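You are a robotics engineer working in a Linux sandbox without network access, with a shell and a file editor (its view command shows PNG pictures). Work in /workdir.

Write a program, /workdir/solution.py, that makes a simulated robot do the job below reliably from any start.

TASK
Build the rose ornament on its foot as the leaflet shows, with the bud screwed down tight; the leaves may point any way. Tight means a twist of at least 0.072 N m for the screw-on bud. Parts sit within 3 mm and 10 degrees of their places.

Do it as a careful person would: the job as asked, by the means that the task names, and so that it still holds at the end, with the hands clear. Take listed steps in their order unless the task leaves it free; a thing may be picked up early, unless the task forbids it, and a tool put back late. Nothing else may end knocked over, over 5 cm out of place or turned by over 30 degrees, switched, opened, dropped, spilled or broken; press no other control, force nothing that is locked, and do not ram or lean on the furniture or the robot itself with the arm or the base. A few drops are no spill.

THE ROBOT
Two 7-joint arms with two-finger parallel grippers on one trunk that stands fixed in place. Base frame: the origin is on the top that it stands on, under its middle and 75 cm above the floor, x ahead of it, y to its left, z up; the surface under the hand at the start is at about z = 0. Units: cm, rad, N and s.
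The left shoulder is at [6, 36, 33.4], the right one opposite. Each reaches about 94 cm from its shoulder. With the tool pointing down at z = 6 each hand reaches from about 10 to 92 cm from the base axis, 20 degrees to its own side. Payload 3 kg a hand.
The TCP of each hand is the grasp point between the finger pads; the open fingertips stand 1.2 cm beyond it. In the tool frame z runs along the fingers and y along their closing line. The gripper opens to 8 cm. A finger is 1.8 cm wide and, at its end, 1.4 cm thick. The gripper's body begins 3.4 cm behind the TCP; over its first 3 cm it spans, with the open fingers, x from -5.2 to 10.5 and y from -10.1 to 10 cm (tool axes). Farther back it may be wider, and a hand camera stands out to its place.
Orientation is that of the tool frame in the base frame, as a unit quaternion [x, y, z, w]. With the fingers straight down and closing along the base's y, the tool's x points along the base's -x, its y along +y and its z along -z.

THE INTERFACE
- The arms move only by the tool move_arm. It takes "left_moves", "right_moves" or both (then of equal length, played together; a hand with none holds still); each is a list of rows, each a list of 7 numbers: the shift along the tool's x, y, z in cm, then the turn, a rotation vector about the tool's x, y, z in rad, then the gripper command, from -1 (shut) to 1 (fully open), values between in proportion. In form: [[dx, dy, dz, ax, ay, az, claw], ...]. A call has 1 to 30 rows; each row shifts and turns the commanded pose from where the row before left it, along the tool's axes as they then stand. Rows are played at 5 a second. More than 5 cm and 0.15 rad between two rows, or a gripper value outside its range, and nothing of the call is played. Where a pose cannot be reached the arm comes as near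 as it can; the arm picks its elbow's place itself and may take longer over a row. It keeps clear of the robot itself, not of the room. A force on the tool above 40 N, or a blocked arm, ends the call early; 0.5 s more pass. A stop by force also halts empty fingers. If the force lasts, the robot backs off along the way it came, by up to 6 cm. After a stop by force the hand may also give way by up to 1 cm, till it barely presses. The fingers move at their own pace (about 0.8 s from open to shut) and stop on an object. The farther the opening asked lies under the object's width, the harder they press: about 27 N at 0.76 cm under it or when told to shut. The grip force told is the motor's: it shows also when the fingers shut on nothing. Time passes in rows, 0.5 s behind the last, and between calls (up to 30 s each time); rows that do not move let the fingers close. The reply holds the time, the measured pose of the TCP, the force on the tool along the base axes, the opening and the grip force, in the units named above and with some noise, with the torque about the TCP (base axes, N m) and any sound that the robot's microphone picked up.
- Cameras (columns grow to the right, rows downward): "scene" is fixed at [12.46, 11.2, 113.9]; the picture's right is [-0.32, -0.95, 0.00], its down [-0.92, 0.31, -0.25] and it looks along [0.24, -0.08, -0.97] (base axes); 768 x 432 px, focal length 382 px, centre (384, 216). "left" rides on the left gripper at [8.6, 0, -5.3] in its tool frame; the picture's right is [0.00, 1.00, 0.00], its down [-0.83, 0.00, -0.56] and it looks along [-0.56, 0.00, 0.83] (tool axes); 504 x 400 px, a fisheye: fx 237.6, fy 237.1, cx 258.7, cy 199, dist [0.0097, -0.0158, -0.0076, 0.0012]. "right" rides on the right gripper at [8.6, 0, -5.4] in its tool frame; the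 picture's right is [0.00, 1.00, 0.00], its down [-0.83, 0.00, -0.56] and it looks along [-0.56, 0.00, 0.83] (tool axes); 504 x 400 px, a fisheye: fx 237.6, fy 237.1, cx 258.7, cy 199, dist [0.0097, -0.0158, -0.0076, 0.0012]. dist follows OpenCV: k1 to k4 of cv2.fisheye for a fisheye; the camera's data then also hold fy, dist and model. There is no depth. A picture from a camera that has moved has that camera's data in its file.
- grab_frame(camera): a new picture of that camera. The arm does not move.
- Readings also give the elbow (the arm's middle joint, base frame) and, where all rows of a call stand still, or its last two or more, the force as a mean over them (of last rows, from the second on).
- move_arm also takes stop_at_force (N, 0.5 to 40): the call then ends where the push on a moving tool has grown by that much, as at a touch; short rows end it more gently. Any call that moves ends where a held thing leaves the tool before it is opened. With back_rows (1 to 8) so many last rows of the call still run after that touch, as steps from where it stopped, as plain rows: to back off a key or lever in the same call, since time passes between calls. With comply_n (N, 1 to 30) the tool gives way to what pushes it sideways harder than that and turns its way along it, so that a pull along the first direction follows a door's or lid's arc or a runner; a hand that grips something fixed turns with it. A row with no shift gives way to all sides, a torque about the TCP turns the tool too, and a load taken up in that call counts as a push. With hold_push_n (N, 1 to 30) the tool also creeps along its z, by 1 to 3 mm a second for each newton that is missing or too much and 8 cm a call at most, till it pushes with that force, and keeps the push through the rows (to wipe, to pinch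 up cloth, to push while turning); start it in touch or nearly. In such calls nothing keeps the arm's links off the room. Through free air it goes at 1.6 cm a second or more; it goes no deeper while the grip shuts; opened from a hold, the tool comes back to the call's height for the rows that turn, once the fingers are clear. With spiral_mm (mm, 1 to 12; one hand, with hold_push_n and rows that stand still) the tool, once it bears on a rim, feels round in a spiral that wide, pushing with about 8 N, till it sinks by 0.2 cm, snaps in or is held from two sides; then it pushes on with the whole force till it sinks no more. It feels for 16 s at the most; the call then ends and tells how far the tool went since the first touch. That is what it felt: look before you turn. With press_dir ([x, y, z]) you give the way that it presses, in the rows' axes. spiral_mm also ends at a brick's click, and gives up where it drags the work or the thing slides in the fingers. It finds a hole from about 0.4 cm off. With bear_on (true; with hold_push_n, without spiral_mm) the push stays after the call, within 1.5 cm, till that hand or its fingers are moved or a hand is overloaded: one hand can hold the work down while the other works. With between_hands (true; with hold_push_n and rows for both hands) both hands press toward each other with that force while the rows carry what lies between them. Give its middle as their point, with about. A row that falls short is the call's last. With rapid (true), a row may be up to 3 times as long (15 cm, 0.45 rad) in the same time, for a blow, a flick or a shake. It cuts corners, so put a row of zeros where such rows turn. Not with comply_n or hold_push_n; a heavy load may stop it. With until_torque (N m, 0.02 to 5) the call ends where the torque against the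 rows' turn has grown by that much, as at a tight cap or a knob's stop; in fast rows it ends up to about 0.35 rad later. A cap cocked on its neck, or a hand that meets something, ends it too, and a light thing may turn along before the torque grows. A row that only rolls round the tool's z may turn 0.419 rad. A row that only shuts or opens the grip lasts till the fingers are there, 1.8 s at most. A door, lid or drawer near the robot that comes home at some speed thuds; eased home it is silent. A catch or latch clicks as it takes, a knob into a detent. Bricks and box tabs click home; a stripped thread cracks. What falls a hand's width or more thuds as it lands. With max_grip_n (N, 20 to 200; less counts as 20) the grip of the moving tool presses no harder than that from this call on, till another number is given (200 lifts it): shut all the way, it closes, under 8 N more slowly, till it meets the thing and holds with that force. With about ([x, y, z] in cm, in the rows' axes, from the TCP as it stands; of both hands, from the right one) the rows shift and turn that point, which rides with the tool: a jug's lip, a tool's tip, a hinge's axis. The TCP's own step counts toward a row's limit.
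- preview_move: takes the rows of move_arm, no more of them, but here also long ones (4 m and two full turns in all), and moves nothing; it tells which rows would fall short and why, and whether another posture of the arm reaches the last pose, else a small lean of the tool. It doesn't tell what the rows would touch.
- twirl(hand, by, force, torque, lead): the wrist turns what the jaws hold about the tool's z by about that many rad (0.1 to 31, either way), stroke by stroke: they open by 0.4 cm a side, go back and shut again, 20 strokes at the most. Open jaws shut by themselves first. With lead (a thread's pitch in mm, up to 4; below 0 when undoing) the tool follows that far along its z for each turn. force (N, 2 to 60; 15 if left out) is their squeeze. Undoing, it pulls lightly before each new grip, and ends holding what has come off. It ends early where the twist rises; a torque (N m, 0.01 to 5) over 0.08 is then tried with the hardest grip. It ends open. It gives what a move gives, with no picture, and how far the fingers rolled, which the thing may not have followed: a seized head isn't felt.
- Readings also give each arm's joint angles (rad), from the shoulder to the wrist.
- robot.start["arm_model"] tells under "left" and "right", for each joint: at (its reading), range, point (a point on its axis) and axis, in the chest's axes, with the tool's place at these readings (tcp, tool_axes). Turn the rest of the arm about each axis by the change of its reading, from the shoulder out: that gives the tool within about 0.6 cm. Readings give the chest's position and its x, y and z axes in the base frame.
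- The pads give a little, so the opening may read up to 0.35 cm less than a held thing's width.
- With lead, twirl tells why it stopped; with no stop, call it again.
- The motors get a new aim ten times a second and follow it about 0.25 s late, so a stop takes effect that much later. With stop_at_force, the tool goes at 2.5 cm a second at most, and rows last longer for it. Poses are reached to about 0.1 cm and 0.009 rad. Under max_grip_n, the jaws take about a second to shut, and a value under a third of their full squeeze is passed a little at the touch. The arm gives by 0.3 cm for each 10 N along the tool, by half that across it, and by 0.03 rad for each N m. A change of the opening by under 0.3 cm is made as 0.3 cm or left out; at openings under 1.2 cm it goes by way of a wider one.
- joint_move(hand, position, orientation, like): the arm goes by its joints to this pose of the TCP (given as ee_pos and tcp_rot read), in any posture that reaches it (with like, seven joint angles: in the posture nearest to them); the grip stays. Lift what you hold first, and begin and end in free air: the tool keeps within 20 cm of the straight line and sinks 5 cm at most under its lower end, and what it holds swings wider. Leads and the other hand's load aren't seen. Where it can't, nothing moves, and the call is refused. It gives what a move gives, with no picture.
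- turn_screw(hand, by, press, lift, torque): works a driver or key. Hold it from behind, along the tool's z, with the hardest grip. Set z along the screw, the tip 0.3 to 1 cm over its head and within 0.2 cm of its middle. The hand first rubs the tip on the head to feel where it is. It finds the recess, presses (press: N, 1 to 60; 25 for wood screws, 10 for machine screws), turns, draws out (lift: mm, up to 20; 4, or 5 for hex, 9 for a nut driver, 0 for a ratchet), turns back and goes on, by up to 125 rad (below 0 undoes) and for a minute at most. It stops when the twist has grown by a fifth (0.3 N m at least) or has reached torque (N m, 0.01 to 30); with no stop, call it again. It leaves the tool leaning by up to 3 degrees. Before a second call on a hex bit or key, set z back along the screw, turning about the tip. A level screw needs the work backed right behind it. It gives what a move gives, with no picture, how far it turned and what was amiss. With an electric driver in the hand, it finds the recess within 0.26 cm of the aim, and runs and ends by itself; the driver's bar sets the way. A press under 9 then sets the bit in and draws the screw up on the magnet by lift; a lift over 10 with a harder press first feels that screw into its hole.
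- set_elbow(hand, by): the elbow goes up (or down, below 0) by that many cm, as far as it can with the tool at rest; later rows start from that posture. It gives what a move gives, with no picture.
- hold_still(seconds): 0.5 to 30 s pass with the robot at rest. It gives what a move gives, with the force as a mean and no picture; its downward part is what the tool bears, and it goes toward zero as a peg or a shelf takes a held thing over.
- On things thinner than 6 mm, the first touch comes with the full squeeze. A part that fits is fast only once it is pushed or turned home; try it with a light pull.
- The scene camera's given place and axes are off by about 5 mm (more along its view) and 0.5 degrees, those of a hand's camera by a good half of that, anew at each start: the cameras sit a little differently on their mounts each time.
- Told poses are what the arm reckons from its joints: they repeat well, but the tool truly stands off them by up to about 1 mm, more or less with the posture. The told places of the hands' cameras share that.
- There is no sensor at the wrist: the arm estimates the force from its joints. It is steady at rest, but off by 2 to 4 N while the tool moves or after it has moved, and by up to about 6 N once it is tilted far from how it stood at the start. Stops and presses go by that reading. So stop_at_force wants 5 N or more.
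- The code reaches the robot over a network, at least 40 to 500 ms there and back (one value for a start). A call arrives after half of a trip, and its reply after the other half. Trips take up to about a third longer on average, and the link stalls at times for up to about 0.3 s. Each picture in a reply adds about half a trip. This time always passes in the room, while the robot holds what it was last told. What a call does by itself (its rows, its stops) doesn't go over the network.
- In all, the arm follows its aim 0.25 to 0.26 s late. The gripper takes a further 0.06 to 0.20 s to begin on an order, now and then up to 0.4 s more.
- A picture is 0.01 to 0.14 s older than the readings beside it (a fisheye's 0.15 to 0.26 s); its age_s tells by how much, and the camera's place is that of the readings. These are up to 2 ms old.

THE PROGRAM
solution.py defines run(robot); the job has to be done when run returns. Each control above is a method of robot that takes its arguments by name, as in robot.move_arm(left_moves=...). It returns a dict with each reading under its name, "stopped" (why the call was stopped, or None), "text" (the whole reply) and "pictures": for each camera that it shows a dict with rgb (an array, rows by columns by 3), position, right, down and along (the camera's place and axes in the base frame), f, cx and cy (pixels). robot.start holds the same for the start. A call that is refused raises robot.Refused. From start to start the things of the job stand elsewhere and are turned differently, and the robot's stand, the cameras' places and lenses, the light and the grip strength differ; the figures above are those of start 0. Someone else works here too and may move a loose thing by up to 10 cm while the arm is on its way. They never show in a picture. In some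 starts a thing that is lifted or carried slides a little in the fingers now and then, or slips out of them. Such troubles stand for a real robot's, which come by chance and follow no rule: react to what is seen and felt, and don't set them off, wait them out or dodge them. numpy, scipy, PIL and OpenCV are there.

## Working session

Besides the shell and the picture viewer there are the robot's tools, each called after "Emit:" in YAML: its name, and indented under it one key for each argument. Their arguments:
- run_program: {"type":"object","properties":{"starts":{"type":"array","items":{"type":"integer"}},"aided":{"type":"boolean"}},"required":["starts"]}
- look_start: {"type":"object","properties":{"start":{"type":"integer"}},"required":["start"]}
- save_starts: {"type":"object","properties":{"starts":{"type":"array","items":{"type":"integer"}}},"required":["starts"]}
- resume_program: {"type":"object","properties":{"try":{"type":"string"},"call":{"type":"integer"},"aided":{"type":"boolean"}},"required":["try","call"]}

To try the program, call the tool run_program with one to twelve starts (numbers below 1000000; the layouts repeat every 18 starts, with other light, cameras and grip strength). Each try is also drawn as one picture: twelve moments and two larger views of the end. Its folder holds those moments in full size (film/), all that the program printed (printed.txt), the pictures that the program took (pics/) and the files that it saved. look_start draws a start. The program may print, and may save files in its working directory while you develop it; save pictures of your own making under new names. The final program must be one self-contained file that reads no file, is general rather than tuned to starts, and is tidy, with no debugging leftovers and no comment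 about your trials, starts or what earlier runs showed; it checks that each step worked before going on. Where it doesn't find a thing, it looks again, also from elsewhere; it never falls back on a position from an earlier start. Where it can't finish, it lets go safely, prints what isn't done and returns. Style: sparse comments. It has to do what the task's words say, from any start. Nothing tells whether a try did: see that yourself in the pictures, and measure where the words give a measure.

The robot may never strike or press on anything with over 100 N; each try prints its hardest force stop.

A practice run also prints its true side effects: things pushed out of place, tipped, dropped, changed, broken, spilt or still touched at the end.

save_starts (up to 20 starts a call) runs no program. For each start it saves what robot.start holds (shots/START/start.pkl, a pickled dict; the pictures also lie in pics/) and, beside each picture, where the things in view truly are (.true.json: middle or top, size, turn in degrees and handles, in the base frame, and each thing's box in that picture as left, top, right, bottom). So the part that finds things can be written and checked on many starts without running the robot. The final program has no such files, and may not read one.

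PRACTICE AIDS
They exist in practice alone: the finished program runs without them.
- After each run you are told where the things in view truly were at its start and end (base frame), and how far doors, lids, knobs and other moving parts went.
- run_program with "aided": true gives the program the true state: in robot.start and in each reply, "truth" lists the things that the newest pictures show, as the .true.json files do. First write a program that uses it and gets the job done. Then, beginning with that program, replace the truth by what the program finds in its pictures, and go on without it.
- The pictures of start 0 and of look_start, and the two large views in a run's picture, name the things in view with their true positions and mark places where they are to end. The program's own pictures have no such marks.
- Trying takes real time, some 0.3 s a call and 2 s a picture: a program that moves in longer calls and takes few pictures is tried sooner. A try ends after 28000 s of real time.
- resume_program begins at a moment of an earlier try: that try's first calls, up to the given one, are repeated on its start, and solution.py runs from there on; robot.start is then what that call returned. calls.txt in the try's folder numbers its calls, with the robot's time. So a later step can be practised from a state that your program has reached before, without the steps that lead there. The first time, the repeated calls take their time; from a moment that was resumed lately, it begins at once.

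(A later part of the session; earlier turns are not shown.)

```bash
cd /workdir && cat src/a_geo.py src/b_kin.py src/c_cam.py src/d_rig.py
```

```text
import itertools
import math
from collections import Counter, namedtuple
from contextlib import suppress
from operator import itemgetter

import cv2
import numpy as np
from scipy import ndimage
from scipy.sparse.csgraph import dijkstra
from scipy.spatial import cKDTree
from scipy.spatial.transform import Rotation

X, Y, Z = np.eye(3)
DEG = math.pi / 180
FIFTH = 2 * math.pi / 5
HANDS = ("left", "right")
first = itemgetter(0)


def other(hand):
    return HANDS[hand == "left"]


def unit(v):
    v = np.asarray(v, float)
    return v / (np.linalg.norm(v, axis=-1, keepdims=True) + 1e-12)


def rot(vector):
    return Rotation.from_rotvec(vector).as_matrix()


def rotvec(matrix):
    return Rotation.from_matrix(matrix).as_rotvec()


def pose(turn=None, at=(0, 0, 0)):
    T = np.eye(4)
    if turn is not None:
        T[:3, :3] = turn
    T[:3, 3] = at
    return T


def inv(T):
    return np.linalg.inv(T)


def apply(T, points):
    return np.asarray(points, float) @ np.swapaxes(T[..., :3, :3], -1, -2) + T[..., None, :3, 3]


def shifted(T, by):
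    T = np.array(T)
    T[..., :3, 3] += by
    return T


def backed(tool, by):
    return shifted(tool, -np.asarray(by)[..., None] * tool[..., :3, 2])


def at_height(T, z):
    return shifted(T, (z - T[..., 2, 3])[..., None] * Z)


def frame(z, y):
    """Axes with the given z, and y as near to the given one as can be."""
    z = unit(z)
    x = unit(np.cross(y, z))
    return np.column_stack([x, np.cross(z, x), z])


def heading(angle):
    return np.array([math.cos(angle), math.sin(angle), 0.0])


def yaw_of(T):
    return math.atan2(T[1, 0], T[0, 0])


def angle_between(a, b):
    return math.acos(float(np.clip(unit(a) @ unit(b), -1, 1)))


def wrap(angle, period=2 * math.pi):
    return (angle + period / 2) % period - period / 2


def gap(A, B):
    return np.linalg.norm(A[:3, 3] - B[:3, 3]), np.linalg.norm(rotvec(A[:3, :3].T @ B[:3, :3]))


def blend(A, B, share):
    turn = A[:3, :3] @ rot(share * rotvec(A[:3, :3].T @ B[:3, :3]))
    return pose(turn, A[:3, 3] + share * (B[:3, 3] - A[:3, 3]))


def spiral(step, count):
    """Level offsets that cover a disc evenly, from its middle outward."""
    return [step * math.sqrt(k) * heading(2.4 * k) for k in range(1, count + 1)]


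def lattice(x, y, z, step):
    return np.stack(np.meshgrid(*(np.arange(*ends, step, dtype=np.float32) for ends in (x, y, z)), indexing="ij"), -1)


# The robot keeps its hands this far from the axis on which an arm stands.
PEDESTAL = 10.4


class Arm:
    """Kinematics of one arm, and balls that enclose its links."""

    def __init__(self, start, hand):
        model = start["arm_model"][hand]
        chest, axes = np.array(start["chest position"]), np.array(start["chest axes"])
        self.at = np.array(model["at"])
        self.low, self.high = np.array(model["range"]).T
        self.point = np.array(model["point"]) @ axes + chest
        self.axis = unit(np.array(model["axis"]) @ axes)
        tool_axes = np.array(model["tool_axes"]) @ axes
        self.tool = pose(frame(tool_axes[2], tool_axes[1]), np.array(model["tcp"]) @ axes + chest)
        self.shoulder = self.point[0]
        self.side = np.sign(self.shoulder[1])
        self.link, self.centre, self.radius = self._balls()

    def _balls(self):
        p, a = self.point, self.axis
        upper = unit(p[2] - p[0])
        fore = a[4] * np.sign(a[4] @ (p[4] - p[3]))
        tool = self.tool
        balls = [(0, p[0] - h * Z, PEDESTAL) for h in (30, 25, 20, 15, 10)]
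        balls += [(0, p[0] - 27 * Z - 8 * X, 11.5)]
        balls += [(1, p[0] + s * a[1], 6.5) for s in (-7, 0, 7)]
        balls += [(2, p[0] + s * upper, 6.5) for s in (8, 16, 24)]
        balls += [(3, p[3] + s * a[3], 6.5) for s in (-5.5, 0, 5.5)]
        balls += [(4, p[4] - s * fore, 6.2) for s in (33, 27, 21)]
        balls += [(5, p[4] - s * fore - t * a[5], r) for s, t, r in ((15, 6, 4.5), (8, 8, 4.5), (0, 7, 5.5))]
        balls += [(6, p[4], 5.5)]
        balls += [(7, apply(tool, [[0, 0, -z]])[0], 5.2) for z in (25, 19, 13)]
        balls += [(7, apply(tool, [[0, y, -7]])[0], 4.0) for y in (-7, -2.5, 2.5, 7)]
        balls += [(7, apply(tool, [[8.6, 0, -6]])[0], 2.8), (7, apply(tool, [[4, 0, -8.5]])[0], 2.5)]
        balls += [(7, apply(tool, [[0, y, -1]])[0], 2.2) for y in (-4, 0, 4)]
        return (np.array(column) for column in zip(*balls))

    def links(self, q):
        """The motion of every link from the posture in which the model was given."""
        q = np.atleast_2d(q)
        chain = [np.tile(np.eye(4), (len(q), 1, 1))]
        for j in range(7):
            step = chain[0].copy()
            K = np.cross(np.eye(3), self.axis[j])
            d = (q[:, j] - self.at[j])[:, None, None]
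            step[:, :3, :3] += np.sin(d) * K + (1 - np.cos(d)) * (K @ K)
            step[:, :3, 3] = self.point[j] - step[:, :3, :3] @ self.point[j]
            chain.append(chain[-1] @ step)
        return np.stack(chain, 1)

    def tool_at(self, q):
        return self.links(q)[:, 7] @ self.tool

    def balls(self, q):
        M = self.links(q)[:, self.link]
        return np.einsum("nbij,bj->nbi", M[..., :3, :3], self.centre) + M[..., :3, 3]

    def slack(self, q):
        """Each posture's distance to the nearest end of a joint's range; the elbow needs less."""
        room = np.minimum(q - self.low, self.high - q)
        return (room * [1, 1, 1, 2.5, 1, 1, 1]).min(-1)

    def solve(self, goals, q, rounds=45, relax=True):
        """Postures that reach the goals, found from q. Returns them and which ones got there."""
        q = np.array(q, float)
        for i in range(rounds):
            M = self.links(q)
            T = M[:, 7] @ self.tool
            axes = np.einsum("njab,jb->nja", M[:, :7, :3, :3], self.axis)
            points = np.einsum("njab,jb->nja", M[:, :7, :3, :3], self.point) + M[:, :7, :3, 3]
            turn = rotvec(goals[:, :3, :3] @ np.swapaxes(T[:, :3, :3], 1, 2))
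            error = np.concatenate([(goals[:, :3, 3] - T[:, :3, 3]) / 30, turn], 1)
            J = np.swapaxes(np.concatenate([np.cross(axes, T[:, None, :3, 3] - points) / 30, axes], 2), 1, 2)
            pull = np.zeros_like(q)
            if relax and i < rounds - 8:
                pull = np.maximum(0, self.low + 0.5 - q) - np.maximum(0, q - self.high + 0.5)
                pull[:, 3] = 0
                pull[:, 2] -= 0.25 * q[:, 2]
            rest = error - np.einsum("nij,nj->ni", J, pull)
            gain = np.linalg.solve(J @ np.swapaxes(J, 1, 2) + 1e-3 * np.eye(6), rest[..., None])[..., 0]
            step = np.einsum("nij,ni->nj", J, gain) + pull
            step *= np.minimum(1, 0.4 / (np.abs(step).max(1, keepdims=True) + 1e-9))
            q = np.clip(q + step, self.low + 0.02, self.high - 0.02)
        return q, np.abs(error).max(1) < 2e-3

    def postures(self, goals):
        """For each goal the easiest posture with the elbow up, and whether there is one."""
        goals = np.asarray(goals)
        wrist = goals[:, :3, 3] - 20 * goals[:, :3, 2] - self.shoulder
        seeds = np.tile([0, 0.1, 0, 2.1, 0, 0.9, 0], (len(goals), 3, 1)).astype(float)
        seeds[..., 0] = (np.arctan2(wrist[:, 1], wrist[:, 0]) * self.axis[0, 2])[:, None]
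        seeds[..., 6] = self.low[6] + (self.high[6] - self.low[6]) * np.array([0.17, 0.5, 0.83])
        q, found = self.solve(np.repeat(goals, 3, 0), seeds.reshape(-1, 7))
        strain = np.where(found, self.strain(q), np.inf).reshape(-1, 3)
        best = strain.argmin(1)
        rows = np.arange(len(goals))
        return q.reshape(-1, 3, 7)[rows, best], np.isfinite(strain[rows, best])

    def strain(self, q):
        near_end = np.maximum(0, 0.5 - self.slack(q))
        return 8 * near_end ** 2 + 0.3 * q[:, 2] ** 2 + 0.15 * q[:, 4] ** 2 + np.maximum(0, 0.9 - q[:, 3]) ** 2


def tints(rgb):
    logs = np.log(cv2.GaussianBlur(rgb.astype(np.float32), (0, 0), 0.7) + 3)
    return np.stack([logs[..., 0] - logs[..., 1], logs[..., 2] - logs[..., 1]], -1)


def commonest(values):
    centre = np.median(values, 0)
    for reach in (0.15, 0.08, 0.05, 0.04, 0.04, 0.04):
        apart = np.linalg.norm(values - centre, axis=1)
        centre = values[apart <= max(reach, apart.min())].mean(0)
    return centre


def ramp(values, low, high):
    return np.clip((values - low) / (high - low), 0, 1).astype(np.float32)


def sample(image, pixels):
    pixels = np.asarray(pixels, np.float32)
    flat = pixels.reshape(-1, 2)
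    padded = np.zeros((-(-len(flat) // 1024) * 1024 or 1024, 2), np.float32)
    padded[:len(flat)] = flat
    out = cv2.remap(image, padded.reshape(-1, 1024, 2), None, cv2.INTER_LINEAR, borderMode=cv2.BORDER_REPLICATE)
    return out.reshape((-1,) + image.shape[2:])[:len(flat)].reshape(pixels.shape[:-1] + image.shape[2:])


# A finger as boxes: half its width, then from and to outward of the pad's face, then from and to along the tool.
FINGER = np.array([[0.9, 0.0, 1.45, -0.8, 1.2], [1.0, 0.6, 2.2, -1.8, -0.6], [1.05, 1.2, 2.65, -3.5, -1.6],
                   [1.05, 0.0, 2.65, -4.5, -3.0]])


def finger_boxes(opening):
    boxes = []
    for half, inner, outer, back, front in FINGER:
        boxes.append([[-half, opening / 2 + inner, back], [half, opening / 2 + outer, front]])
        boxes.append([[-half, -opening / 2 - outer, back], [half, -opening / 2 - inner, front]])
    return np.array(boxes)


class View:
    """One picture of a hand's fisheye, with the camera's pose corrected for its mount."""

    def __init__(self, picture, tool, opening, mount, table_tint):
        self.rgb = np.asarray(picture["rgb"])
        self.told = pose(frame(picture["along"], picture["down"]), picture["position"])
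        self.T = self.told @ mount
        self.tool, self.opening, self.table_tint = tool, opening, table_tint
        self.focal = np.array([picture["f"], picture["fy"]])
        self.middle = np.array([picture["cx"], picture["cy"]])
        self.dist = np.array(picture["dist"])
        self.size = np.array(self.rgb.shape[1::-1])
        self.smooth = cv2.GaussianBlur(self.rgb.astype(np.float32), (0, 0), 0.6)
        self._masks = {}

    @property
    def eye(self):
        return self.T[:3, 3]

    def _spread(self, theta):
        k, t = self.dist, theta * theta
        return 1 + t * (k[0] + t * (k[1] + t * (k[2] + t * k[3])))

    def project(self, points):
        c = (np.asarray(points, float) - self.eye) @ self.T[:3, :3]
        r = np.hypot(c[..., 0], c[..., 1]) + 1e-9
        theta = np.arctan2(r, c[..., 2])
        scale = theta * self._spread(np.minimum(theta, 1.3)) / r
        return self.middle + self.focal * c[..., :2] * scale[..., None]

    def rays(self, pixels):
        d = (np.asarray(pixels, float) - self.middle) / self.focal
        r = np.linalg.norm(d, axis=-1) + 1e-9
        theta = r
        for _ in range(4):
            theta = r / self._spread(theta)
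        local = np.concatenate([d * (np.sin(theta) / r)[..., None], np.cos(theta)[..., None]], -1)
        return local @ self.T[:3, :3].T

    def on_level(self, pixels, z):
        rays = self.rays(pixels)
        return self.eye + rays * ((z - self.eye[2]) / np.minimum(rays[..., 2], -1e-3))[..., None]

    def framed(self, pixels):
        inside = ((pixels > 3) & (pixels < self.size - 4)).all(-1)
        return inside & (np.linalg.norm(pixels - self.middle, axis=-1) < 0.99 * self.focal[0])

    def sees(self, points, margin=0.12):
        """Which points are in the picture and not behind the camera's own hand."""
        back = inv(self.tool)
        eye, local = apply(back, [self.eye])[0], apply(back, points)
        boxes = np.concatenate([finger_boxes(self.opening), [[[-3.2, -10.3, -12], [2.2, 10.3, -3.6]]]])
        way = local - eye
        way[np.abs(way) < 1e-9] = 1e-9
        a = (boxes[:, 0] - margin - eye) / way[:, None]
        b = (boxes[:, 1] + margin - eye) / way[:, None]
        enter, leave = np.minimum(a, b).max(-1), np.maximum(a, b).min(-1)
        return self.framed(self.project(points)) & ~((enter < leave) & (enter < 1) & (leave > 0)).any(1)

    def mask(self, colour):
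        """How much each pixel has the named colour, judged against the table's own."""
        if not self._masks:
            red, blue = np.moveaxis(tints(self.rgb) - self.table_tint, -1, 0)
            purple, pale = 0.8 * red + 0.6 * blue, 0.8 * blue - 0.6 * red
            lit = ramp(self.smooth.max(-1), 10, 22)
            plain = ramp(-np.abs(purple), -0.13, -0.08)
            pink = ramp(blue + 0.33 * red, 0.12, 0.21) * ramp(red, 0.06, 0.16) * lit
            self._masks = {"green": ramp(-purple, 0.13, 0.29) * lit,
                           "pink": pink,
                           "crimson": pink * ramp(purple, 0.3, 0.6),
                           "white": plain * ramp(pale, 0.05, 0.13) * ramp(self.smooth.max(-1), 50, 70),
                           "wood": plain * ramp(-pale, -0.07, -0.03) * lit}
        return self._masks[colour]

    def open_pixels(self):
        """One where the picture shows the room and not the camera's own hand."""
        pixels = np.stack(np.meshgrid(*(np.arange(1.5, n, 4) for n in self.size)), -1)
        seen = self.sees(self.eye + 30 * self.rays(pixels.reshape(-1, 2)), 0.35).reshape(pixels.shape[:2])
        return cv2.resize(cv2.erode(seen.astype(np.float32), np.ones((3, 3))), tuple(map(int, self.size)))

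    def covered_by(self, points):
        image = np.zeros(self.rgb.shape[:2], np.float32)
        for pixel, far in zip(self.project(points), np.linalg.norm(points - self.eye, axis=1)):
            cv2.circle(image, tuple(map(int, pixel.round())), int(3.5 + 0.4 * self.focal[0] / far), 1.0, -1)
        return image


MAST = np.array([[-2 - 0.2 * z, 0, z] for z in range(4, 110, 5)])


def joint_span(a, b):
    """How far two postures are apart; the wrist's joints count less."""
    return (np.abs(a - b) * [1, 1, 1, 1, 0.7, 0.7, 0.3]).max(-1)


class Trouble(Exception):
    """A step did not go as planned."""


class Rig:
    """The robot's two arms: readings, plain moves, and planned travel among what has been seen."""

    def __init__(self, robot):
        self.robot = robot
        self.reading = robot.start
        self.arms = {hand: Arm(robot.start, hand) for hand in HANDS}
        self.claw = dict.fromkeys(HANDS, 1.0)
        self.mount = {hand: np.eye(4) for hand in HANDS}
        self.load = dict.fromkeys(HANDS)
        self.table_tint = dict.fromkeys(HANDS)
        self.camera = {hand: inv(self.tool(hand)) @ self.view(hand, robot.start).told for hand in HANDS}
        self.obstacles = cKDTree([[0, 0, -50]])
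        self.unreached = {hand: [] for hand in HANDS}

    def tool(self, hand):
        return pose(Rotation.from_quat(self.reading[hand + "_tcp_rot"]).as_matrix(), self.reading[hand + "_ee_pos"])

    def joints(self, hand):
        return np.array(self.reading[hand + "_joint angles"])

    def opening(self, hand):
        return self.reading[hand + "_grip_width"]

    def view(self, hand, reply):
        return View(reply["pictures"][hand], self.tool(hand), self.opening(hand), self.mount[hand], self.table_tint[hand])

    def look(self, hand):
        self.reading = self.robot.hold_still(seconds=0.5)
        return self.view(hand, self.robot.grab_frame(camera=hand))

    def calibrate(self, hand, views):
        """Learns the camera's mount and the table's colour from views with open fingers."""
        places = lattice((14, 56), (-54, 54), (0, 1), 1).reshape(-1, 3)
        self.table_tint[hand] = commonest(np.concatenate(
            [sample(tints(view.rgb), view.project(places[view.sees(places, 0.5)])) for view in views]))
        self.mount[hand] = mount_from_pads(views)
        for view in views:
            view.T, view.table_tint = view.told @ self.mount[hand], self.table_tint[hand]

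    def play(self, hand, rows, **options):
        rows = [[float(v) for v in row] for row in rows]
        for i in range(0, len(rows), 30):
            self.reading = self.robot.move_arm(**{hand + "_moves": rows[i:i + 30]}, **options)
            if self.reading["stopped"]:
                return False
        return True

    def rows(self, hand, way, step):
        here, rows = self.tool(hand), []
        for goal in way:
            far, turn = gap(here, goal)
            n = max(1, math.ceil(far / step), math.ceil(turn / min(0.14, 0.05 * step + 0.02)))
            poses = [blend(here, goal, i / n) for i in range(n + 1)]
            for a, b in zip(poses, poses[1:]):
                d = inv(a) @ b
                rows.append([*d[:3, 3], *rotvec(d[:3, :3]), self.claw[hand]])
            here = goal
        return rows

    def line(self, hand, *way, step=3.0, **options):
        """Straight through the given poses. True if the last one was reached."""
        done = self.play(hand, self.rows(hand, way, step), **options)
        far, turn = gap(self.tool(hand), way[-1])
        return done and far < 0.5 and turn < 0.05

    def jaws(self, hand, opening, **options):
        self.claw[hand] = float(np.clip(opening / 4 - 1, -1, 1))
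        self.play(hand, [[0] * 6 + [self.claw[hand]]], **options)
        return self.opening(hand)

    def clearance(self, hand, q, near_work=False, alone=False):
        """The least gap of each posture to the robot itself, the table and what stands on it."""
        arm, twin = self.arms[hand], self.arms[other(hand)]
        balls, radius, link = arm.balls(q), arm.radius, arm.link
        if self.load[hand] is not None and not near_work:
            load = self.load[hand]
            balls = np.concatenate([balls, apply(arm.tool_at(q), load)], 1)
            radius, link = np.append(radius, np.full(len(load), 1.0)), np.append(link, np.full(len(load), 7))

        def between(a, ra, b, rb):
            return (np.linalg.norm(a[:, :, None] - b[:, None], axis=-1) - ra[:, None] - rb).min((1, 2))

        far, near, moving = link >= 6, link <= 2, link >= 2
        others = twin.balls(self.rest(other(hand)) if alone else self.joints(other(hand)))
        base, links, wrist = (-1.5, 1.5, 0) if near_work else (0.5, 4.2, 3)
        gaps = [between(balls[:, far], radius[far], balls[:, near], (radius + base * (link == 0))[near])]
        gaps.append(between(balls[:, moving], (radius + wrist * (link == 6))[moving],
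                            others, twin.radius + np.where(twin.link == 0, base, links)))
        gaps.append(between(balls[:, moving], radius[moving], MAST[None], np.full(len(MAST), 5.0)))
        outer = (link >= 3) & ((radius > 4.2) | (not near_work))
        gaps.append((balls[:, outer, 2] - radius[outer]).min(1) - 1)
        gaps.append((self.obstacles.query(balls[:, outer], distance_upper_bound=15)[0] - radius[outer]).min(1))
        return np.min(gaps, 0)

    def follow(self, hand, q, way):
        """The postures that the arm passes when it goes from q straight through the poses."""
        arm, passed, good = self.arms[hand], [], np.ones(len(q), bool)
        for goals in way:
            q, found = arm.solve(goals, q, rounds=7, relax=False)
            good &= found
            passed.append(q)
        return np.stack(passed, 1), good

    def stops(self, hand, ends):
        """Postures by which a way between two others may lead, and what speaks against each."""
        arm, rng = self.arms[hand], np.random.default_rng(0)
        stops = [ends, [self.rest(hand, ends[:, 6].mean())]]
        for q, T in zip(ends, arm.tool_at(ends)):
            out = unit((T[:3, 3] - arm.shoulder) * [1, 1, 0])
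            tries = np.array([shifted(T, max(4, z - T[2, 3]) * Z + r * out) for z in (20, 32, 42) for r in (-10, 0, 10)])
            stops.append(arm.solve(tries, np.tile(q, (len(tries), 1)), rounds=20, relax=False)[0])
        chance = [q + rng.normal(0, spread, (40, 7)) for q, spread in zip([*ends, ends.mean(0)], (0.2, 0.2, 0.5))]
        stops, chance = np.concatenate(stops), np.clip(np.concatenate(chance), arm.low + 0.1, arm.high - 0.1)
        return np.concatenate([stops, chance]), np.repeat([0.2, 1.0], [len(stops), len(chance)])

    def route(self, hand, goal, barred=()):
        """The stops on a short and clear way to the posture, or None."""
        ends = np.array([self.joints(hand), goal])
        spare = self.clearance(hand, ends) - 0.3

        def clear(q):
            good = self.clearance(hand, q) >= np.minimum(1.5, (spare + 4 * joint_span(q[:, None], ends)).min(1))
            return np.all([good] + [joint_span(q, middle) > reach for middle, reach in barred], 0)

        def free(a, b):
            return clear(np.linspace(a, b, 3 + int(np.abs(b - a).max() / 0.06))).all()

        if free(*ends):
            return [goal]
        stops, cost = self.stops(hand, ends)
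        good = clear(stops) | (np.arange(len(stops)) < 2)
        stops, checked = stops[good], set()
        lengths = joint_span(stops[:, None], stops) + cost[good]
        for _ in range(400):
            far, before = dijkstra(lengths, indices=0, return_predecessors=True)
            if not np.isfinite(far[1]):
                break
            way = [1]
            while way[0] != 0:
                way.insert(0, before[way[0]])
            for leg in set(zip(way, way[1:])) - checked:
                checked.add(leg)
                if not free(*stops[list(leg)]):
                    lengths[leg] = np.inf
            if np.isfinite(lengths[way[:-1], way[1:]]).all():
                return stops[way[1:]]
        return None

    def rest(self, hand, roll=None):
        return np.array([0.0, -0.9, 0, 1.8, 0, 1.5, self.joints(hand)[6] if roll is None else roll])

    def swing(self, hand, q):
        T = self.arms[hand].tool_at(q)[0]
        self.reading = self.robot.joint_move(hand=hand, position=T[:3, 3].tolist(), like=q.tolist(),
                                             orientation=Rotation.from_matrix(T[:3, :3]).as_quat().tolist())
        if self.reading["stopped"]:
            raise Trouble("the %s arm was stopped: %s" % (hand, self.reading["stopped"]))

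    def reach(self, hand, goal):
        """By the joints to a posture, on a way that is clear. False if there is none."""
        barred = []
        while len(barred) < 3 and (way := self.route(hand, goal, barred)) is not None:
            try:
                for stop in way:
                    here = self.joints(hand)
                    for q in np.linspace(here, stop, math.ceil(joint_span(here, stop) / 0.7 + 1e-6) + 1)[1:]:
                        self.swing(hand, q)
                return True
            except self.robot.Refused:
                barred.append(((self.joints(hand) + q) / 2, 0.3 * joint_span(self.joints(hand), q)))
        self.unreached[hand].append(goal)
        return False

    def travel(self, hand, goal):
        if not self.reach(hand, goal):
            raise Trouble("there is no clear way for the %s arm" % hand)

    def resting(self, hand):
        return np.abs(self.joints(hand) - self.rest(hand)).max() < 0.25

    def use(self, hand):
        """Gives this hand the room: the other one goes to rest."""
        if not self.resting(other(hand)):
            self.travel(other(hand), self.rest(other(hand)))

    def aim(self, hand, target, eye, ahead):
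        """The tool's pose with which its camera, at eye, has the target in the middle and the fingers ahead."""
        return pose(frame(np.subtract(target, eye), ahead), eye) @ inv(self.camera[hand])

    def effort(self, hand, q, least=0.5):
        """What speaks against each posture: strained joints, little room, a long way or none."""
        room = self.clearance(hand, q, alone=True)
        cost = self.arms[hand].strain(q) + 0.15 * joint_span(q, self.joints(hand)) + np.interp(room, (0, 3, 5.5), (1.5, 0.5, 0))
        cost += sum(4 * (joint_span(q, goal) < 0.3) for goal in self.unreached[hand])
        return np.where(room > least, cost, np.inf)
```

```bash
cd /workdir && cat src/e_shape.py src/f_fit.py src/g_parts.py
```

```text
KINDS = {"crimson": "pink"}


def lathe(profile, sides=20, bore=None):
    """A surface of revolution from (radius, z) points; those within bore become a pentagon's flats."""
    angle = np.linspace(0, 2 * math.pi, sides + 1)
    rings = []
    for r, z in profile:
        if bore is not None and r <= bore:
            side = np.floor(angle / FIFTH + 1e-9)
            share = (angle / FIFTH - side)[:, None]
            a, b = (np.column_stack([np.cos(k * FIFTH), np.sin(k * FIFTH)]) for k in (side, side + 1))
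            ring = r / math.cos(FIFTH / 2) * (a + share * (b - a))
        else:
            ring = r * np.column_stack([np.cos(angle), np.sin(angle)])
        rings.append(np.column_stack([ring, np.full(sides + 1, z)]))
    return np.array(rings)


def tube(outer, inner, height, keyed=False):
    return lathe([(inner, 0), (outer, 0), (outer, height), (inner, height), (inner, 0)], 20, inner if keyed else None)


def leaf(reach, widths, heights, sag, thickness):
    """A leaf along x, as a flat tube round its midrib."""
    across = np.array([0, 0.6, 1, 1, 0.6, 0, -0.6, -1, -1, -0.6, 0])
    lower = np.array([0, 0, 0, 1, 1, 1, 1, 1, 0, 0, 0])
    x = np.linspace(*reach, len(widths))[:, None]
    y = np.array(widths)[:, None] * across
    z = np.polyval(np.polyfit(np.linspace(*reach, len(heights)), heights, len(heights) - 1), x)
    return np.stack(np.broadcast_arrays(x, y, z - sag * y * y - thickness * lower), -1)[:, ::-1]


def wall(curve, t):
    """Points (radius, z) and outward normals on a cup's wall, a cubic Bezier curve."""
    c, t = np.reshape(curve, (4, 2)), np.asarray(t, float)[..., None]
    point = (1 - t) ** 3 * c[0] + 3 * t * (1 - t) ** 2 * c[1] + 3 * t * t * (1 - t) * c[2] + t ** 3 * c[3]
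    along = unit((1 - t) ** 2 * (c[1] - c[0]) + 2 * t * (1 - t) * (c[2] - c[1]) + t * t * (c[3] - c[2]))
    return point, along[..., ::-1] * [1, -1]


def petal(curve, outline, cupping, spiral, thickness):
    """A petal along x: up its outer face and down its inner one."""
    v = np.array([-1, -0.88, -0.66, -0.35, 0, 0.35, 0.66, 0.88, 1])
    top = np.array([*outline[::-1], 1, *outline])
    t = np.array([0, 0.25, 0.45, 0.65, 0.83, 1, 1, 0.83, 0.65, 0.45, 0.25, 0])[:, None] * top
    point, normal = wall(curve, t)
    point = point + normal * (thickness * np.repeat([0.5, -0.5], 6))[:, None, None]
    radius = point[..., 0] + t * (spiral * v - cupping * v * v)
    angle = v * (FIFTH / 2 + 0.02)
    return np.stack([radius * np.cos(angle), radius * np.sin(angle), point[..., 1]], -1)


def round_about(patch, count, start=0.0):
    return [patch @ rot((start + 2 * math.pi * k / count) * Z).T for k in range(count)]


class Shape:
    """A triangle mesh made of grids of points, with the edges that a camera can see on it."""

    def __init__(self, patches, colour, fold=0):
        self.patches, self.colour, self.fold = patches, colour, fold
        points, faces = [], []
        for patch in patches:
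            flat = patch.reshape(-1, 3)
            same = np.array([min(near) for near in cKDTree(flat).query_ball_point(flat, 1e-6)])
            index = (same + sum(map(len, points))).reshape(patch.shape[:2])
            a, b, c, d = index[:-1, :-1], index[:-1, 1:], index[1:, 1:], index[1:, :-1]
            faces += [np.stack(corners, -1).reshape(-1, 3) for corners in ((a, b, c), (a, c, d))]
            points.append(flat)
        self.points, faces = np.concatenate(points), np.concatenate(faces)
        corner = self.points[faces]
        normals = np.cross(corner[:, 1] - corner[:, 0], corner[:, 2] - corner[:, 0])
        area = np.linalg.norm(normals, axis=1) / 2
        self.faces, self.normals, area = faces[area > 1e-7], unit(normals[area > 1e-7]), area[area > 1e-7]
        sides = {}
        for i, face in enumerate(self.faces.tolist()):
            for k in range(3):
                sides.setdefault(tuple(sorted((face[k], face[k - 1]))), []).append(i)
        ends = np.array([edge for edge, both in sides.items() if len(both) == 2])
        pairs = np.array([both for both in sides.values() if len(both) == 2])
        bend = np.einsum("ij,ij->i", self.normals[pairs[:, 0]], self.normals[pairs[:, 1]])
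        ends, pairs, bend = (a[bend < 0.99999] for a in (ends, pairs, bend))
        length = np.linalg.norm(self.points[ends[:, 0]] - self.points[ends[:, 1]], axis=1)
        cuts = np.maximum(1, np.round(length / 0.3)).astype(int)
        which = np.repeat(np.arange(len(ends)), cuts)
        self.ends, self.pairs, self.sharp = ends[which], pairs[which], bend[which] < 0.2
        self.share = np.concatenate([(np.arange(n) + 0.5) / n for n in cuts])[:, None]
        self.length = (length / cuts)[which]
        self.marks = self.marks_on(self.points)
        self.telling = (np.hypot(*self.marks[:, :2].T) > 0.9) | (colour is None)
        self.along = unit(self.points[self.ends[:, 1]] - self.points[self.ends[:, 0]])
        self.middle = np.array([0, 0, (self.points[:, 2].min() + self.points[:, 2].max()) / 2])
        self.radius = np.linalg.norm(self.points - self.middle, axis=1).max()
        rng = np.random.default_rng(0)
        picked = rng.choice(len(area), int(40 * area.sum()), p=area / area.sum())
        cloud = np.einsum("nk,nkj->nj", rng.dirichlet([1, 1, 1], len(picked)), self.points[self.faces[picked]])
        cloud = np.concatenate([self.marks[self.sharp], cloud])
        self.cloud = cloud[np.sort(np.unique(np.round(cloud / 0.3), axis=0, return_index=True)[1])]

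    def marks_on(self, points):
        return points[self.ends[:, 0]] * (1 - self.share) + points[self.ends[:, 1]] * self.share

    def meets(self, T, eye, rays):
        toward = apply(T, [self.middle])[0] - eye
        return bool((np.linalg.norm(np.cross(rays, toward), axis=1) < self.radius).any())

    def depth(self, eye, rays):
        """How far each ray from the eye goes till it meets the shape."""
        corner = self.points[self.faces] - eye
        height = np.einsum("ij,ij->i", corner[:, 0], self.normals)
        front = height < 0
        corner, rays = corner[front].astype(np.float32), rays.astype(np.float32)
        hit = np.ones((len(rays), len(corner)), bool)
        for k in range(3):
            hit &= rays @ np.cross(corner[:, k], corner[:, k - 1] - corner[:, k]).T >= 0
        ray, face = np.nonzero(hit)
        out = np.full(len(rays), np.inf)
        slope = np.einsum("ij,ij->i", rays[ray], self.normals[front][face])
        np.minimum.at(out, ray, height[front][face] / np.minimum(slope, -1e-9))
        return out

    def edges(self, view, T, inner, hiding=()):
        """The marks on visible edges: their pixels and normals, which of them have to show, how much each
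        should stand against another colour, and their weights. Close by, finer edges count and colours less."""
        eye = apply(inv(T), [view.eye])[0]
        close = inner and np.linalg.norm(eye - self.middle) < 16
        facing = np.einsum("nkj,nj->nk", self.normals[self.pairs], eye - self.marks) > 0
        rim = facing[:, 0] != facing[:, 1]
        index = np.flatnonzero(rim | (self.sharp & facing[:, 0]) if inner else rim)
        points = apply(T, self.marks[index])
        seen = view.sees(points) & (self.telling[index] | close)
        index, points = index[seen], points[seen]
        pixels = view.project(points)
        tangent = (view.project(points + 0.01 * self.along[index] @ T[:3, :3].T) - pixels) / 0.01
        normal = unit(tangent[:, ::-1] * [1, -1])
        faces = self.faces[self.pairs[index, facing[index, 1].astype(int)]]
        toward = view.project(apply(T, self.points[faces].mean(1))) - pixels
        normal *= -np.sign(np.einsum("ij,ij->i", normal, toward))[:, None]
        rays = view.rays(pixels + 0.6 * normal)
        far = np.linalg.norm(points - view.eye, axis=1)
        behind = self.depth(eye, rays @ T[:3, :3]) - far
        outline = np.isinf(behind)
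        keep = outline | (behind > np.where(rim[index], 0.4, -0.15)) if inner else outline.copy()
        contrast = outline.copy()
        for shape, U in hiding:
            if not shape.meets(U, view.eye, rays):
                continue
            beyond = shape.depth(apply(inv(U), [view.eye])[0], rays @ U[:3, :3]) - far
            keep &= beyond > -0.15
            contrast &= np.isinf(beyond) | (KINDS.get(shape.colour, shape.colour) != KINDS.get(self.colour, self.colour))
        weight = np.minimum(1, np.linalg.norm(tangent, axis=1) * self.length[index] / 4)
        keep &= (weight > 0.03) & (contrast | inner)
        due = outline | (rim[index] & close)
        return index[keep], pixels[keep], normal[keep], due[keep], contrast[keep] * (0.6 if close else 1), weight[keep]


BOARD = 0.9
# How far a pose may be off: along x, y and z, then about them.
FLAT = (4, 4, 0.02, 0.008, 0.008, 1.2)
LOOSE = (4, 4, 4, 1.2, 1.2, 1.2)
KNOWN = (0.12, 0.12, 0.12, 0.025, 0.025, 0.025)
THREADED = (0.1, 0.1, 1, 0.03, 0.03, 0.4)
SLIDING = (4, 4, 0.004, 0.001, 0.001, 0.001)


def find_edges(view, colour, pixels, normals, contrast, reach):
    """Where along each normal the picture has the edge, and how sure that is."""
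    step = 0.5 if reach < 6 else 1.0
    pad = int(2 / step)
    offsets = np.arange(-int(reach / step) - pad, int(reach / step) + pad + 1) * step
    places = pixels[:, None] + offsets[:, None] * normals[:, None]
    side = normals[:, None, ::-1] * [0.8, -0.8]
    profile = sum(sample(view.smooth, places + k * side) for k in (-1, 0, 1)) / 3
    slope = np.linalg.norm(profile[:, 2:] - profile[:, :-2], axis=-1)[:, pad - 1:len(offsets) - pad - 1] / (2 * step)
    level = np.linalg.norm(profile, axis=-1)[:, pad:-pad] + 60
    strength = slope / (slope + 0.04 * level)
    if colour is not None:
        inside = sample(view.mask(colour), places)
        change = np.clip(inside[:, :-2 * pad] - inside[:, 2 * pad:], 0, 1)
        strength *= 0.7 + contrast[:, None] * (change - 0.7)
    offsets = offsets[pad:-pad]
    peak = np.zeros(slope.shape, bool)
    peak[:, 1:-1] = (slope[:, 1:-1] >= slope[:, :-2]) & (slope[:, 1:-1] > slope[:, 2:])
    best = (strength * peak * np.exp(-(offsets / reach) ** 2)).argmax(1).clip(1, len(offsets) - 2)
    rows = np.arange(len(best))
    a, b, c = (slope[rows, best + k] for k in (-1, 0, 1))
    shift = np.clip(0.5 * (a - c) / np.minimum(a - 2 * b + c, -1e-6), -1, 1)
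    return offsets[best] + step * shift, ramp((strength * peak)[rows, best], 0.08, 0.45)


def nudged(T, about, by):
    """T shifted by by[:3] and turned by by[3:] about a point of the body."""
    centre = apply(T, [about])[0]
    turn = rot(by[3:])
    return pose(turn @ T[:3, :3], centre + by[:3] + turn @ (T[:3, 3] - centre))


def fit(shape, T, views, reaches, spread, hiding=(), riders=()):
    """Moves the shape, and those that ride on it, until their edges lie on the edges in the views.

    Returns the pose and the share of the outline that matched."""
    moved, stiffness, score = np.zeros(6), np.diag(16 / np.square(spread)), 0.0
    for reach in reaches:
        centre = apply(T, [shape.middle])[0]
        bodies = [(shape, T)] + [(rider, T @ offset) for rider, offset in riders]
        terms = []
        for view, (body, U) in itertools.product(views, bodies):
            before = [both for both in bodies if both[0] is not body] + list(hiding)
            index, pixels, normals, due, contrast, weight = body.edges(view, U, reach <= 3, before)
            if len(index) < 4:
                continue
            offset, sure = find_edges(view, body.colour, pixels, normals, contrast, reach)
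            points = apply(U, body.marks[index])
            d = np.stack([np.einsum("ij,ij->i", view.project(points + 0.01 * e) - pixels, normals) / 0.01
                          for e in (X, Y, Z)], 1)
            terms.append((np.concatenate([d, np.cross(points - centre, d)], 1), offset, weight * sure, weight * due))
        if not terms:
            return T, 0.0
        J, e, w, n = (np.concatenate(column) for column in zip(*terms))
        by = np.zeros(6)
        for scale in (0.6, 0.3, 0.2):
            W = J.T * (w / (1 + ((e - J @ by) / max(0.5, scale * reach)) ** 2))
            by = np.linalg.solve(W @ J + stiffness, W @ e - stiffness @ moved)
        moved += by
        T = nudged(T, shape.middle, by)
        slack = np.maximum(1.3, 0.07 * np.linalg.norm(J[:, :3], axis=1))
        good = (w > 0) * np.exp(-((e - J @ by) / slack) ** 2)
        score = float(n @ good / (n.sum() + 2))
    return T, score


def colour_match(shape, T, views, hiding=()):
    """How much more of the shape's colour the views show just within its outline than just without."""
    steps, weights = [[0]], [[2]]
    for view in views:
        _, pixels, normals, _, contrast, weight = shape.edges(view, T, False, hiding)
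        inside, outside = (sample(view.mask(shape.colour), pixels + k * normals) for k in (-2, 3))
        steps.append(np.clip(inside - outside, 0, 1))
        weights.append(weight * contrast)
    return float(np.average(np.concatenate(steps), weights=np.concatenate(weights)))


def levelled(shape, T, floor):
    """The nearest pose in which the shape stands or lies squarely on the floor."""
    axis = T[:3, 2]
    level = np.sign(axis[2]) * Z if abs(axis[2]) > 0.7 else unit(axis * [1, 1, 0])
    U = nudged(T, shape.middle, np.concatenate([np.zeros(3), angle_between(axis, level) * unit(np.cross(axis, level))]))
    return shifted(U, (floor - apply(U, shape.points)[:, 2].min()) * Z)


def settle(shape, T, views, reaches, hiding=()):
    """Fits a loose part as lying flat on the table or on a board, or else as leaning. Returns a score and the pose."""
    def judged(start, spread, handicap):
        U, score = fit(shape, start, views, reaches, spread, hiding)
        return (score + colour_match(shape, U, views, hiding)) / 2 - handicap, U

    flat = max((judged(levelled(shape, T, floor), FLAT, 0) for floor in (0, BOARD)), key=first)
    return max(flat, *(judged(start, LOOSE, 0.03) for start in (T, flat[1])), key=first)


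def mount_from_pads(views):
    """Where a hand's camera sits on its mount, from where it sees the open fingers' dark pads."""
    view = views[0]
    grey = np.log(np.mean([each.smooth.sum(-1) for each in views], 0) + 30)
    face, back = view.opening / 2, view.opening / 2 + 0.9
    corners = np.array([[0.9, face, 0.95], [0.9, back, 0.95], [0.9, back, -0.5], [-0.92, back, -0.5], [-0.92, face, -0.5]])
    share = np.linspace(0.15, 0.85, 8)[:, None]
    marks = np.concatenate([a + share * (b - a) for a, b in zip(corners, corners[1:])])
    along = np.repeat(unit(np.diff(corners, axis=0)), 8, 0)
    marks = apply(view.tool, np.concatenate([marks, marks * [1, -1, 1]]))
    along = np.concatenate([along, along * [-1, 1, -1]]) @ view.tool[:3, :3].T
    pixels = view.project(marks)
    normals = unit((view.project(marks + 0.01 * along) - pixels)[:, ::-1] * [1, -1])
    normals *= np.sign(((pixels - view.project(marks.reshape(2, -1, 3).mean(1)).repeat(32, 0)) * normals).sum())
    best = np.zeros(3)
    for step, reach in ((0.2, 3), (0.06, 1.5), (0.015, 0.8)):
        tries = best + step * lattice((-6, 7), (-6, 7), (-6, 7), 1).reshape(-1, 3)
        pixels = view.project(marks - tries[:, None] @ view.T[:3, :3].T)
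        score = np.minimum(sample(grey, pixels + reach * normals) - sample(grey, pixels - reach * normals), 0.6).mean(1)
        best = np.average(tries, 0, np.exp((score - score.max()) / 0.01))
    return pose(None, best)


def stem_yaw(views, foot, low):
    """The turn of the five-sided stem above the given height, from where its corners show."""
    yaws, radius = np.arange(72) * DEG, 0.78
    across, shifts = np.arange(-44, 45) * 0.025, np.arange(-6, 7) * 0.02
    zones = [across < -0.7, np.abs(across) < 0.7, across > 0.7]
    total = np.zeros(len(yaws))
    for view in views:
        toward = (view.eye - foot) * [1, 1, 0]
        far, side = np.linalg.norm(toward), np.cross(Z, unit(toward))
        angle = yaws[:, None] + np.arange(5) * FIFTH - math.atan2(toward[1], toward[0])
        corners = radius * np.sin(angle) * far / (far - radius * np.cos(angle)) + shifts[:, None, None]
        seen = far * np.cos(np.maximum(np.abs(wrap(angle)) - FIFTH / 2, 0)) > radius * math.cos(FIFTH / 2)
        votes = np.zeros((len(shifts), len(yaws)))
        for top in np.arange(15.2, low + 1.9, -2):
            axis = foot + np.arange(top - 2, top, 0.1)[:, None] * Z
            if not view.sees(axis, 0.9).all():
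                continue
            strip = np.log(sample(view.smooth, view.project(axis[:, None] + across[:, None] * side)) + 20)
            slope = np.median(np.gradient(strip, axis=1), 0)
            blur = np.linalg.norm(axis[10] - view.eye) / view.focal[0]
            basis = np.exp(-0.5 * ((across - corners[..., None]) / blur) ** 2) * seen[..., None]
            basis = np.concatenate([basis, np.broadcast_to(zones, basis.shape[:2] + (3, len(across)))], 2)
            along = basis @ slope
            explained = (along * np.linalg.solve(basis @ np.swapaxes(basis, 2, 3) + 0.05 * np.eye(8), along)).sum((2, 3))
            votes -= np.log(1.02 * (slope ** 2).sum() - explained + 1e-9)
        total += votes.max(0)
    return yaws[total.argmax()]


def smooth_end(T, views):
    """Above zero where the views show the bud's plain lower end at the origin of T, below for its ringed top."""
    rings = np.array([r * heading(a) for r in (0.6, 0.75, 0.9) for a in np.arange(0, 6.2, 0.2)])
    points, evidence = apply(T, rings), 0.0
    for view in views:
        if unit(T[:3, 3] - view.eye) @ T[:3, 2] > 0.3 and view.sees(points).all():
            low, high = np.percentile(np.log(sample(view.smooth[..., 0], view.project(points)) + 5), [15, 85])
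            evidence += np.clip(0.27 - (high - low), -0.2, 0.2)
    return evidence


def cup_shape(curve, phase):
    petals = round_about(petal(curve, (0.97, 0.895, 0.79, 0.7), 0.0, 0.145, 0.24), 5, phase)
    return Shape([tube(1.47, 0.665, 1.19, True)] + petals, "pink", 5)


# The parts in the leaflet's order, each with the height at which its underside belongs.
SEAT = {"long sleeve": 2.8, "leaf collar": 6.8, "short sleeve": 8.6, "sepal star": 11.1,
        "large cup": 12.7, "medium cup": 13.87, "small cup": 15.05, "bud": 16.27}
# Where the stem's five flats end, where the bud stands before it is screwed on, and where the stem ends.
SHOULDER, STUD, STEM_TOP = 15.63, 17.0, 17.5
WALLS = {"large cup": (1.1, 0.15, 5.17, -0.18, 4.52, 2.96, 5.99, 4.47),
         "medium cup": (1.1, 0.15, 4.04, 0.04, 3.19, 2.66, 4.44, 4.36),
         "small cup": (1.1, 0.15, 2.85, -0.04, 2.31, 2.28, 2.94, 4.05)}
SHAPES = {
    "long sleeve": Shape([tube(1.14, 0.845, 3.96)], "green"),
    "leaf collar": Shape([tube(1.3, 0.84, 1.75)] + round_about(leaf(
        (1.0, 6.79), (0.09, 0.84, 1.4, 1.63, 1.5, 1.1, 0.54, 0.02), (0.51, 1.54, 1.94, 1.59), -0.03, 0.23), 2), "green", 2),
    "short sleeve": Shape([tube(1.14, 0.845, 2.46)], "green"),
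    "sepal star": Shape([tube(1.56, 0.66, 1.57, True)] + round_about(leaf(
        (1.45, 3.95), (0.12, 0.62, 0.84, 0.75, 0.41, 0.02), (1.05, 1.28, 1.15), -0.05, 0.26), 5, FIFTH / 2), "green", 5),
    "large cup": cup_shape(WALLS["large cup"], 0),
    "medium cup": cup_shape(WALLS["medium cup"], FIFTH / 2),
    "small cup": cup_shape(WALLS["small cup"], 0),
    "bud": Shape([lathe([(0, 1), (0.43, 1), (0.43, 0), (1.22, 0), (1.5, 0.59), (1.55, 1.2), (1.6, 2.2), (1.62, 3.4),
                         (1.56, 4.7), (1.31, 6.04), (1.1, 6.04), (1.1, 4), (0.72, 4), (0.72, 6.3), (0.48, 6.3), (0.48, 4),
                         (0, 4)], 30)], "crimson"),
    "foot": Shape([lathe([(5.56, 0), (5.56, 0.55), (5.34, 1.46), (4.64, 1.86), (2.5, 1.9), (0, 2)], 40)], "white"),
    "stem": Shape([lathe([(0.635, 2.8), (0.635, SHOULDER), (0, SHOULDER)], 5, 0.635),
                   lathe([(0.63, SHOULDER), (0.35, 16.44), (0.35, 17.44), (0, 17.44)], 12)], None, 5),
}
```

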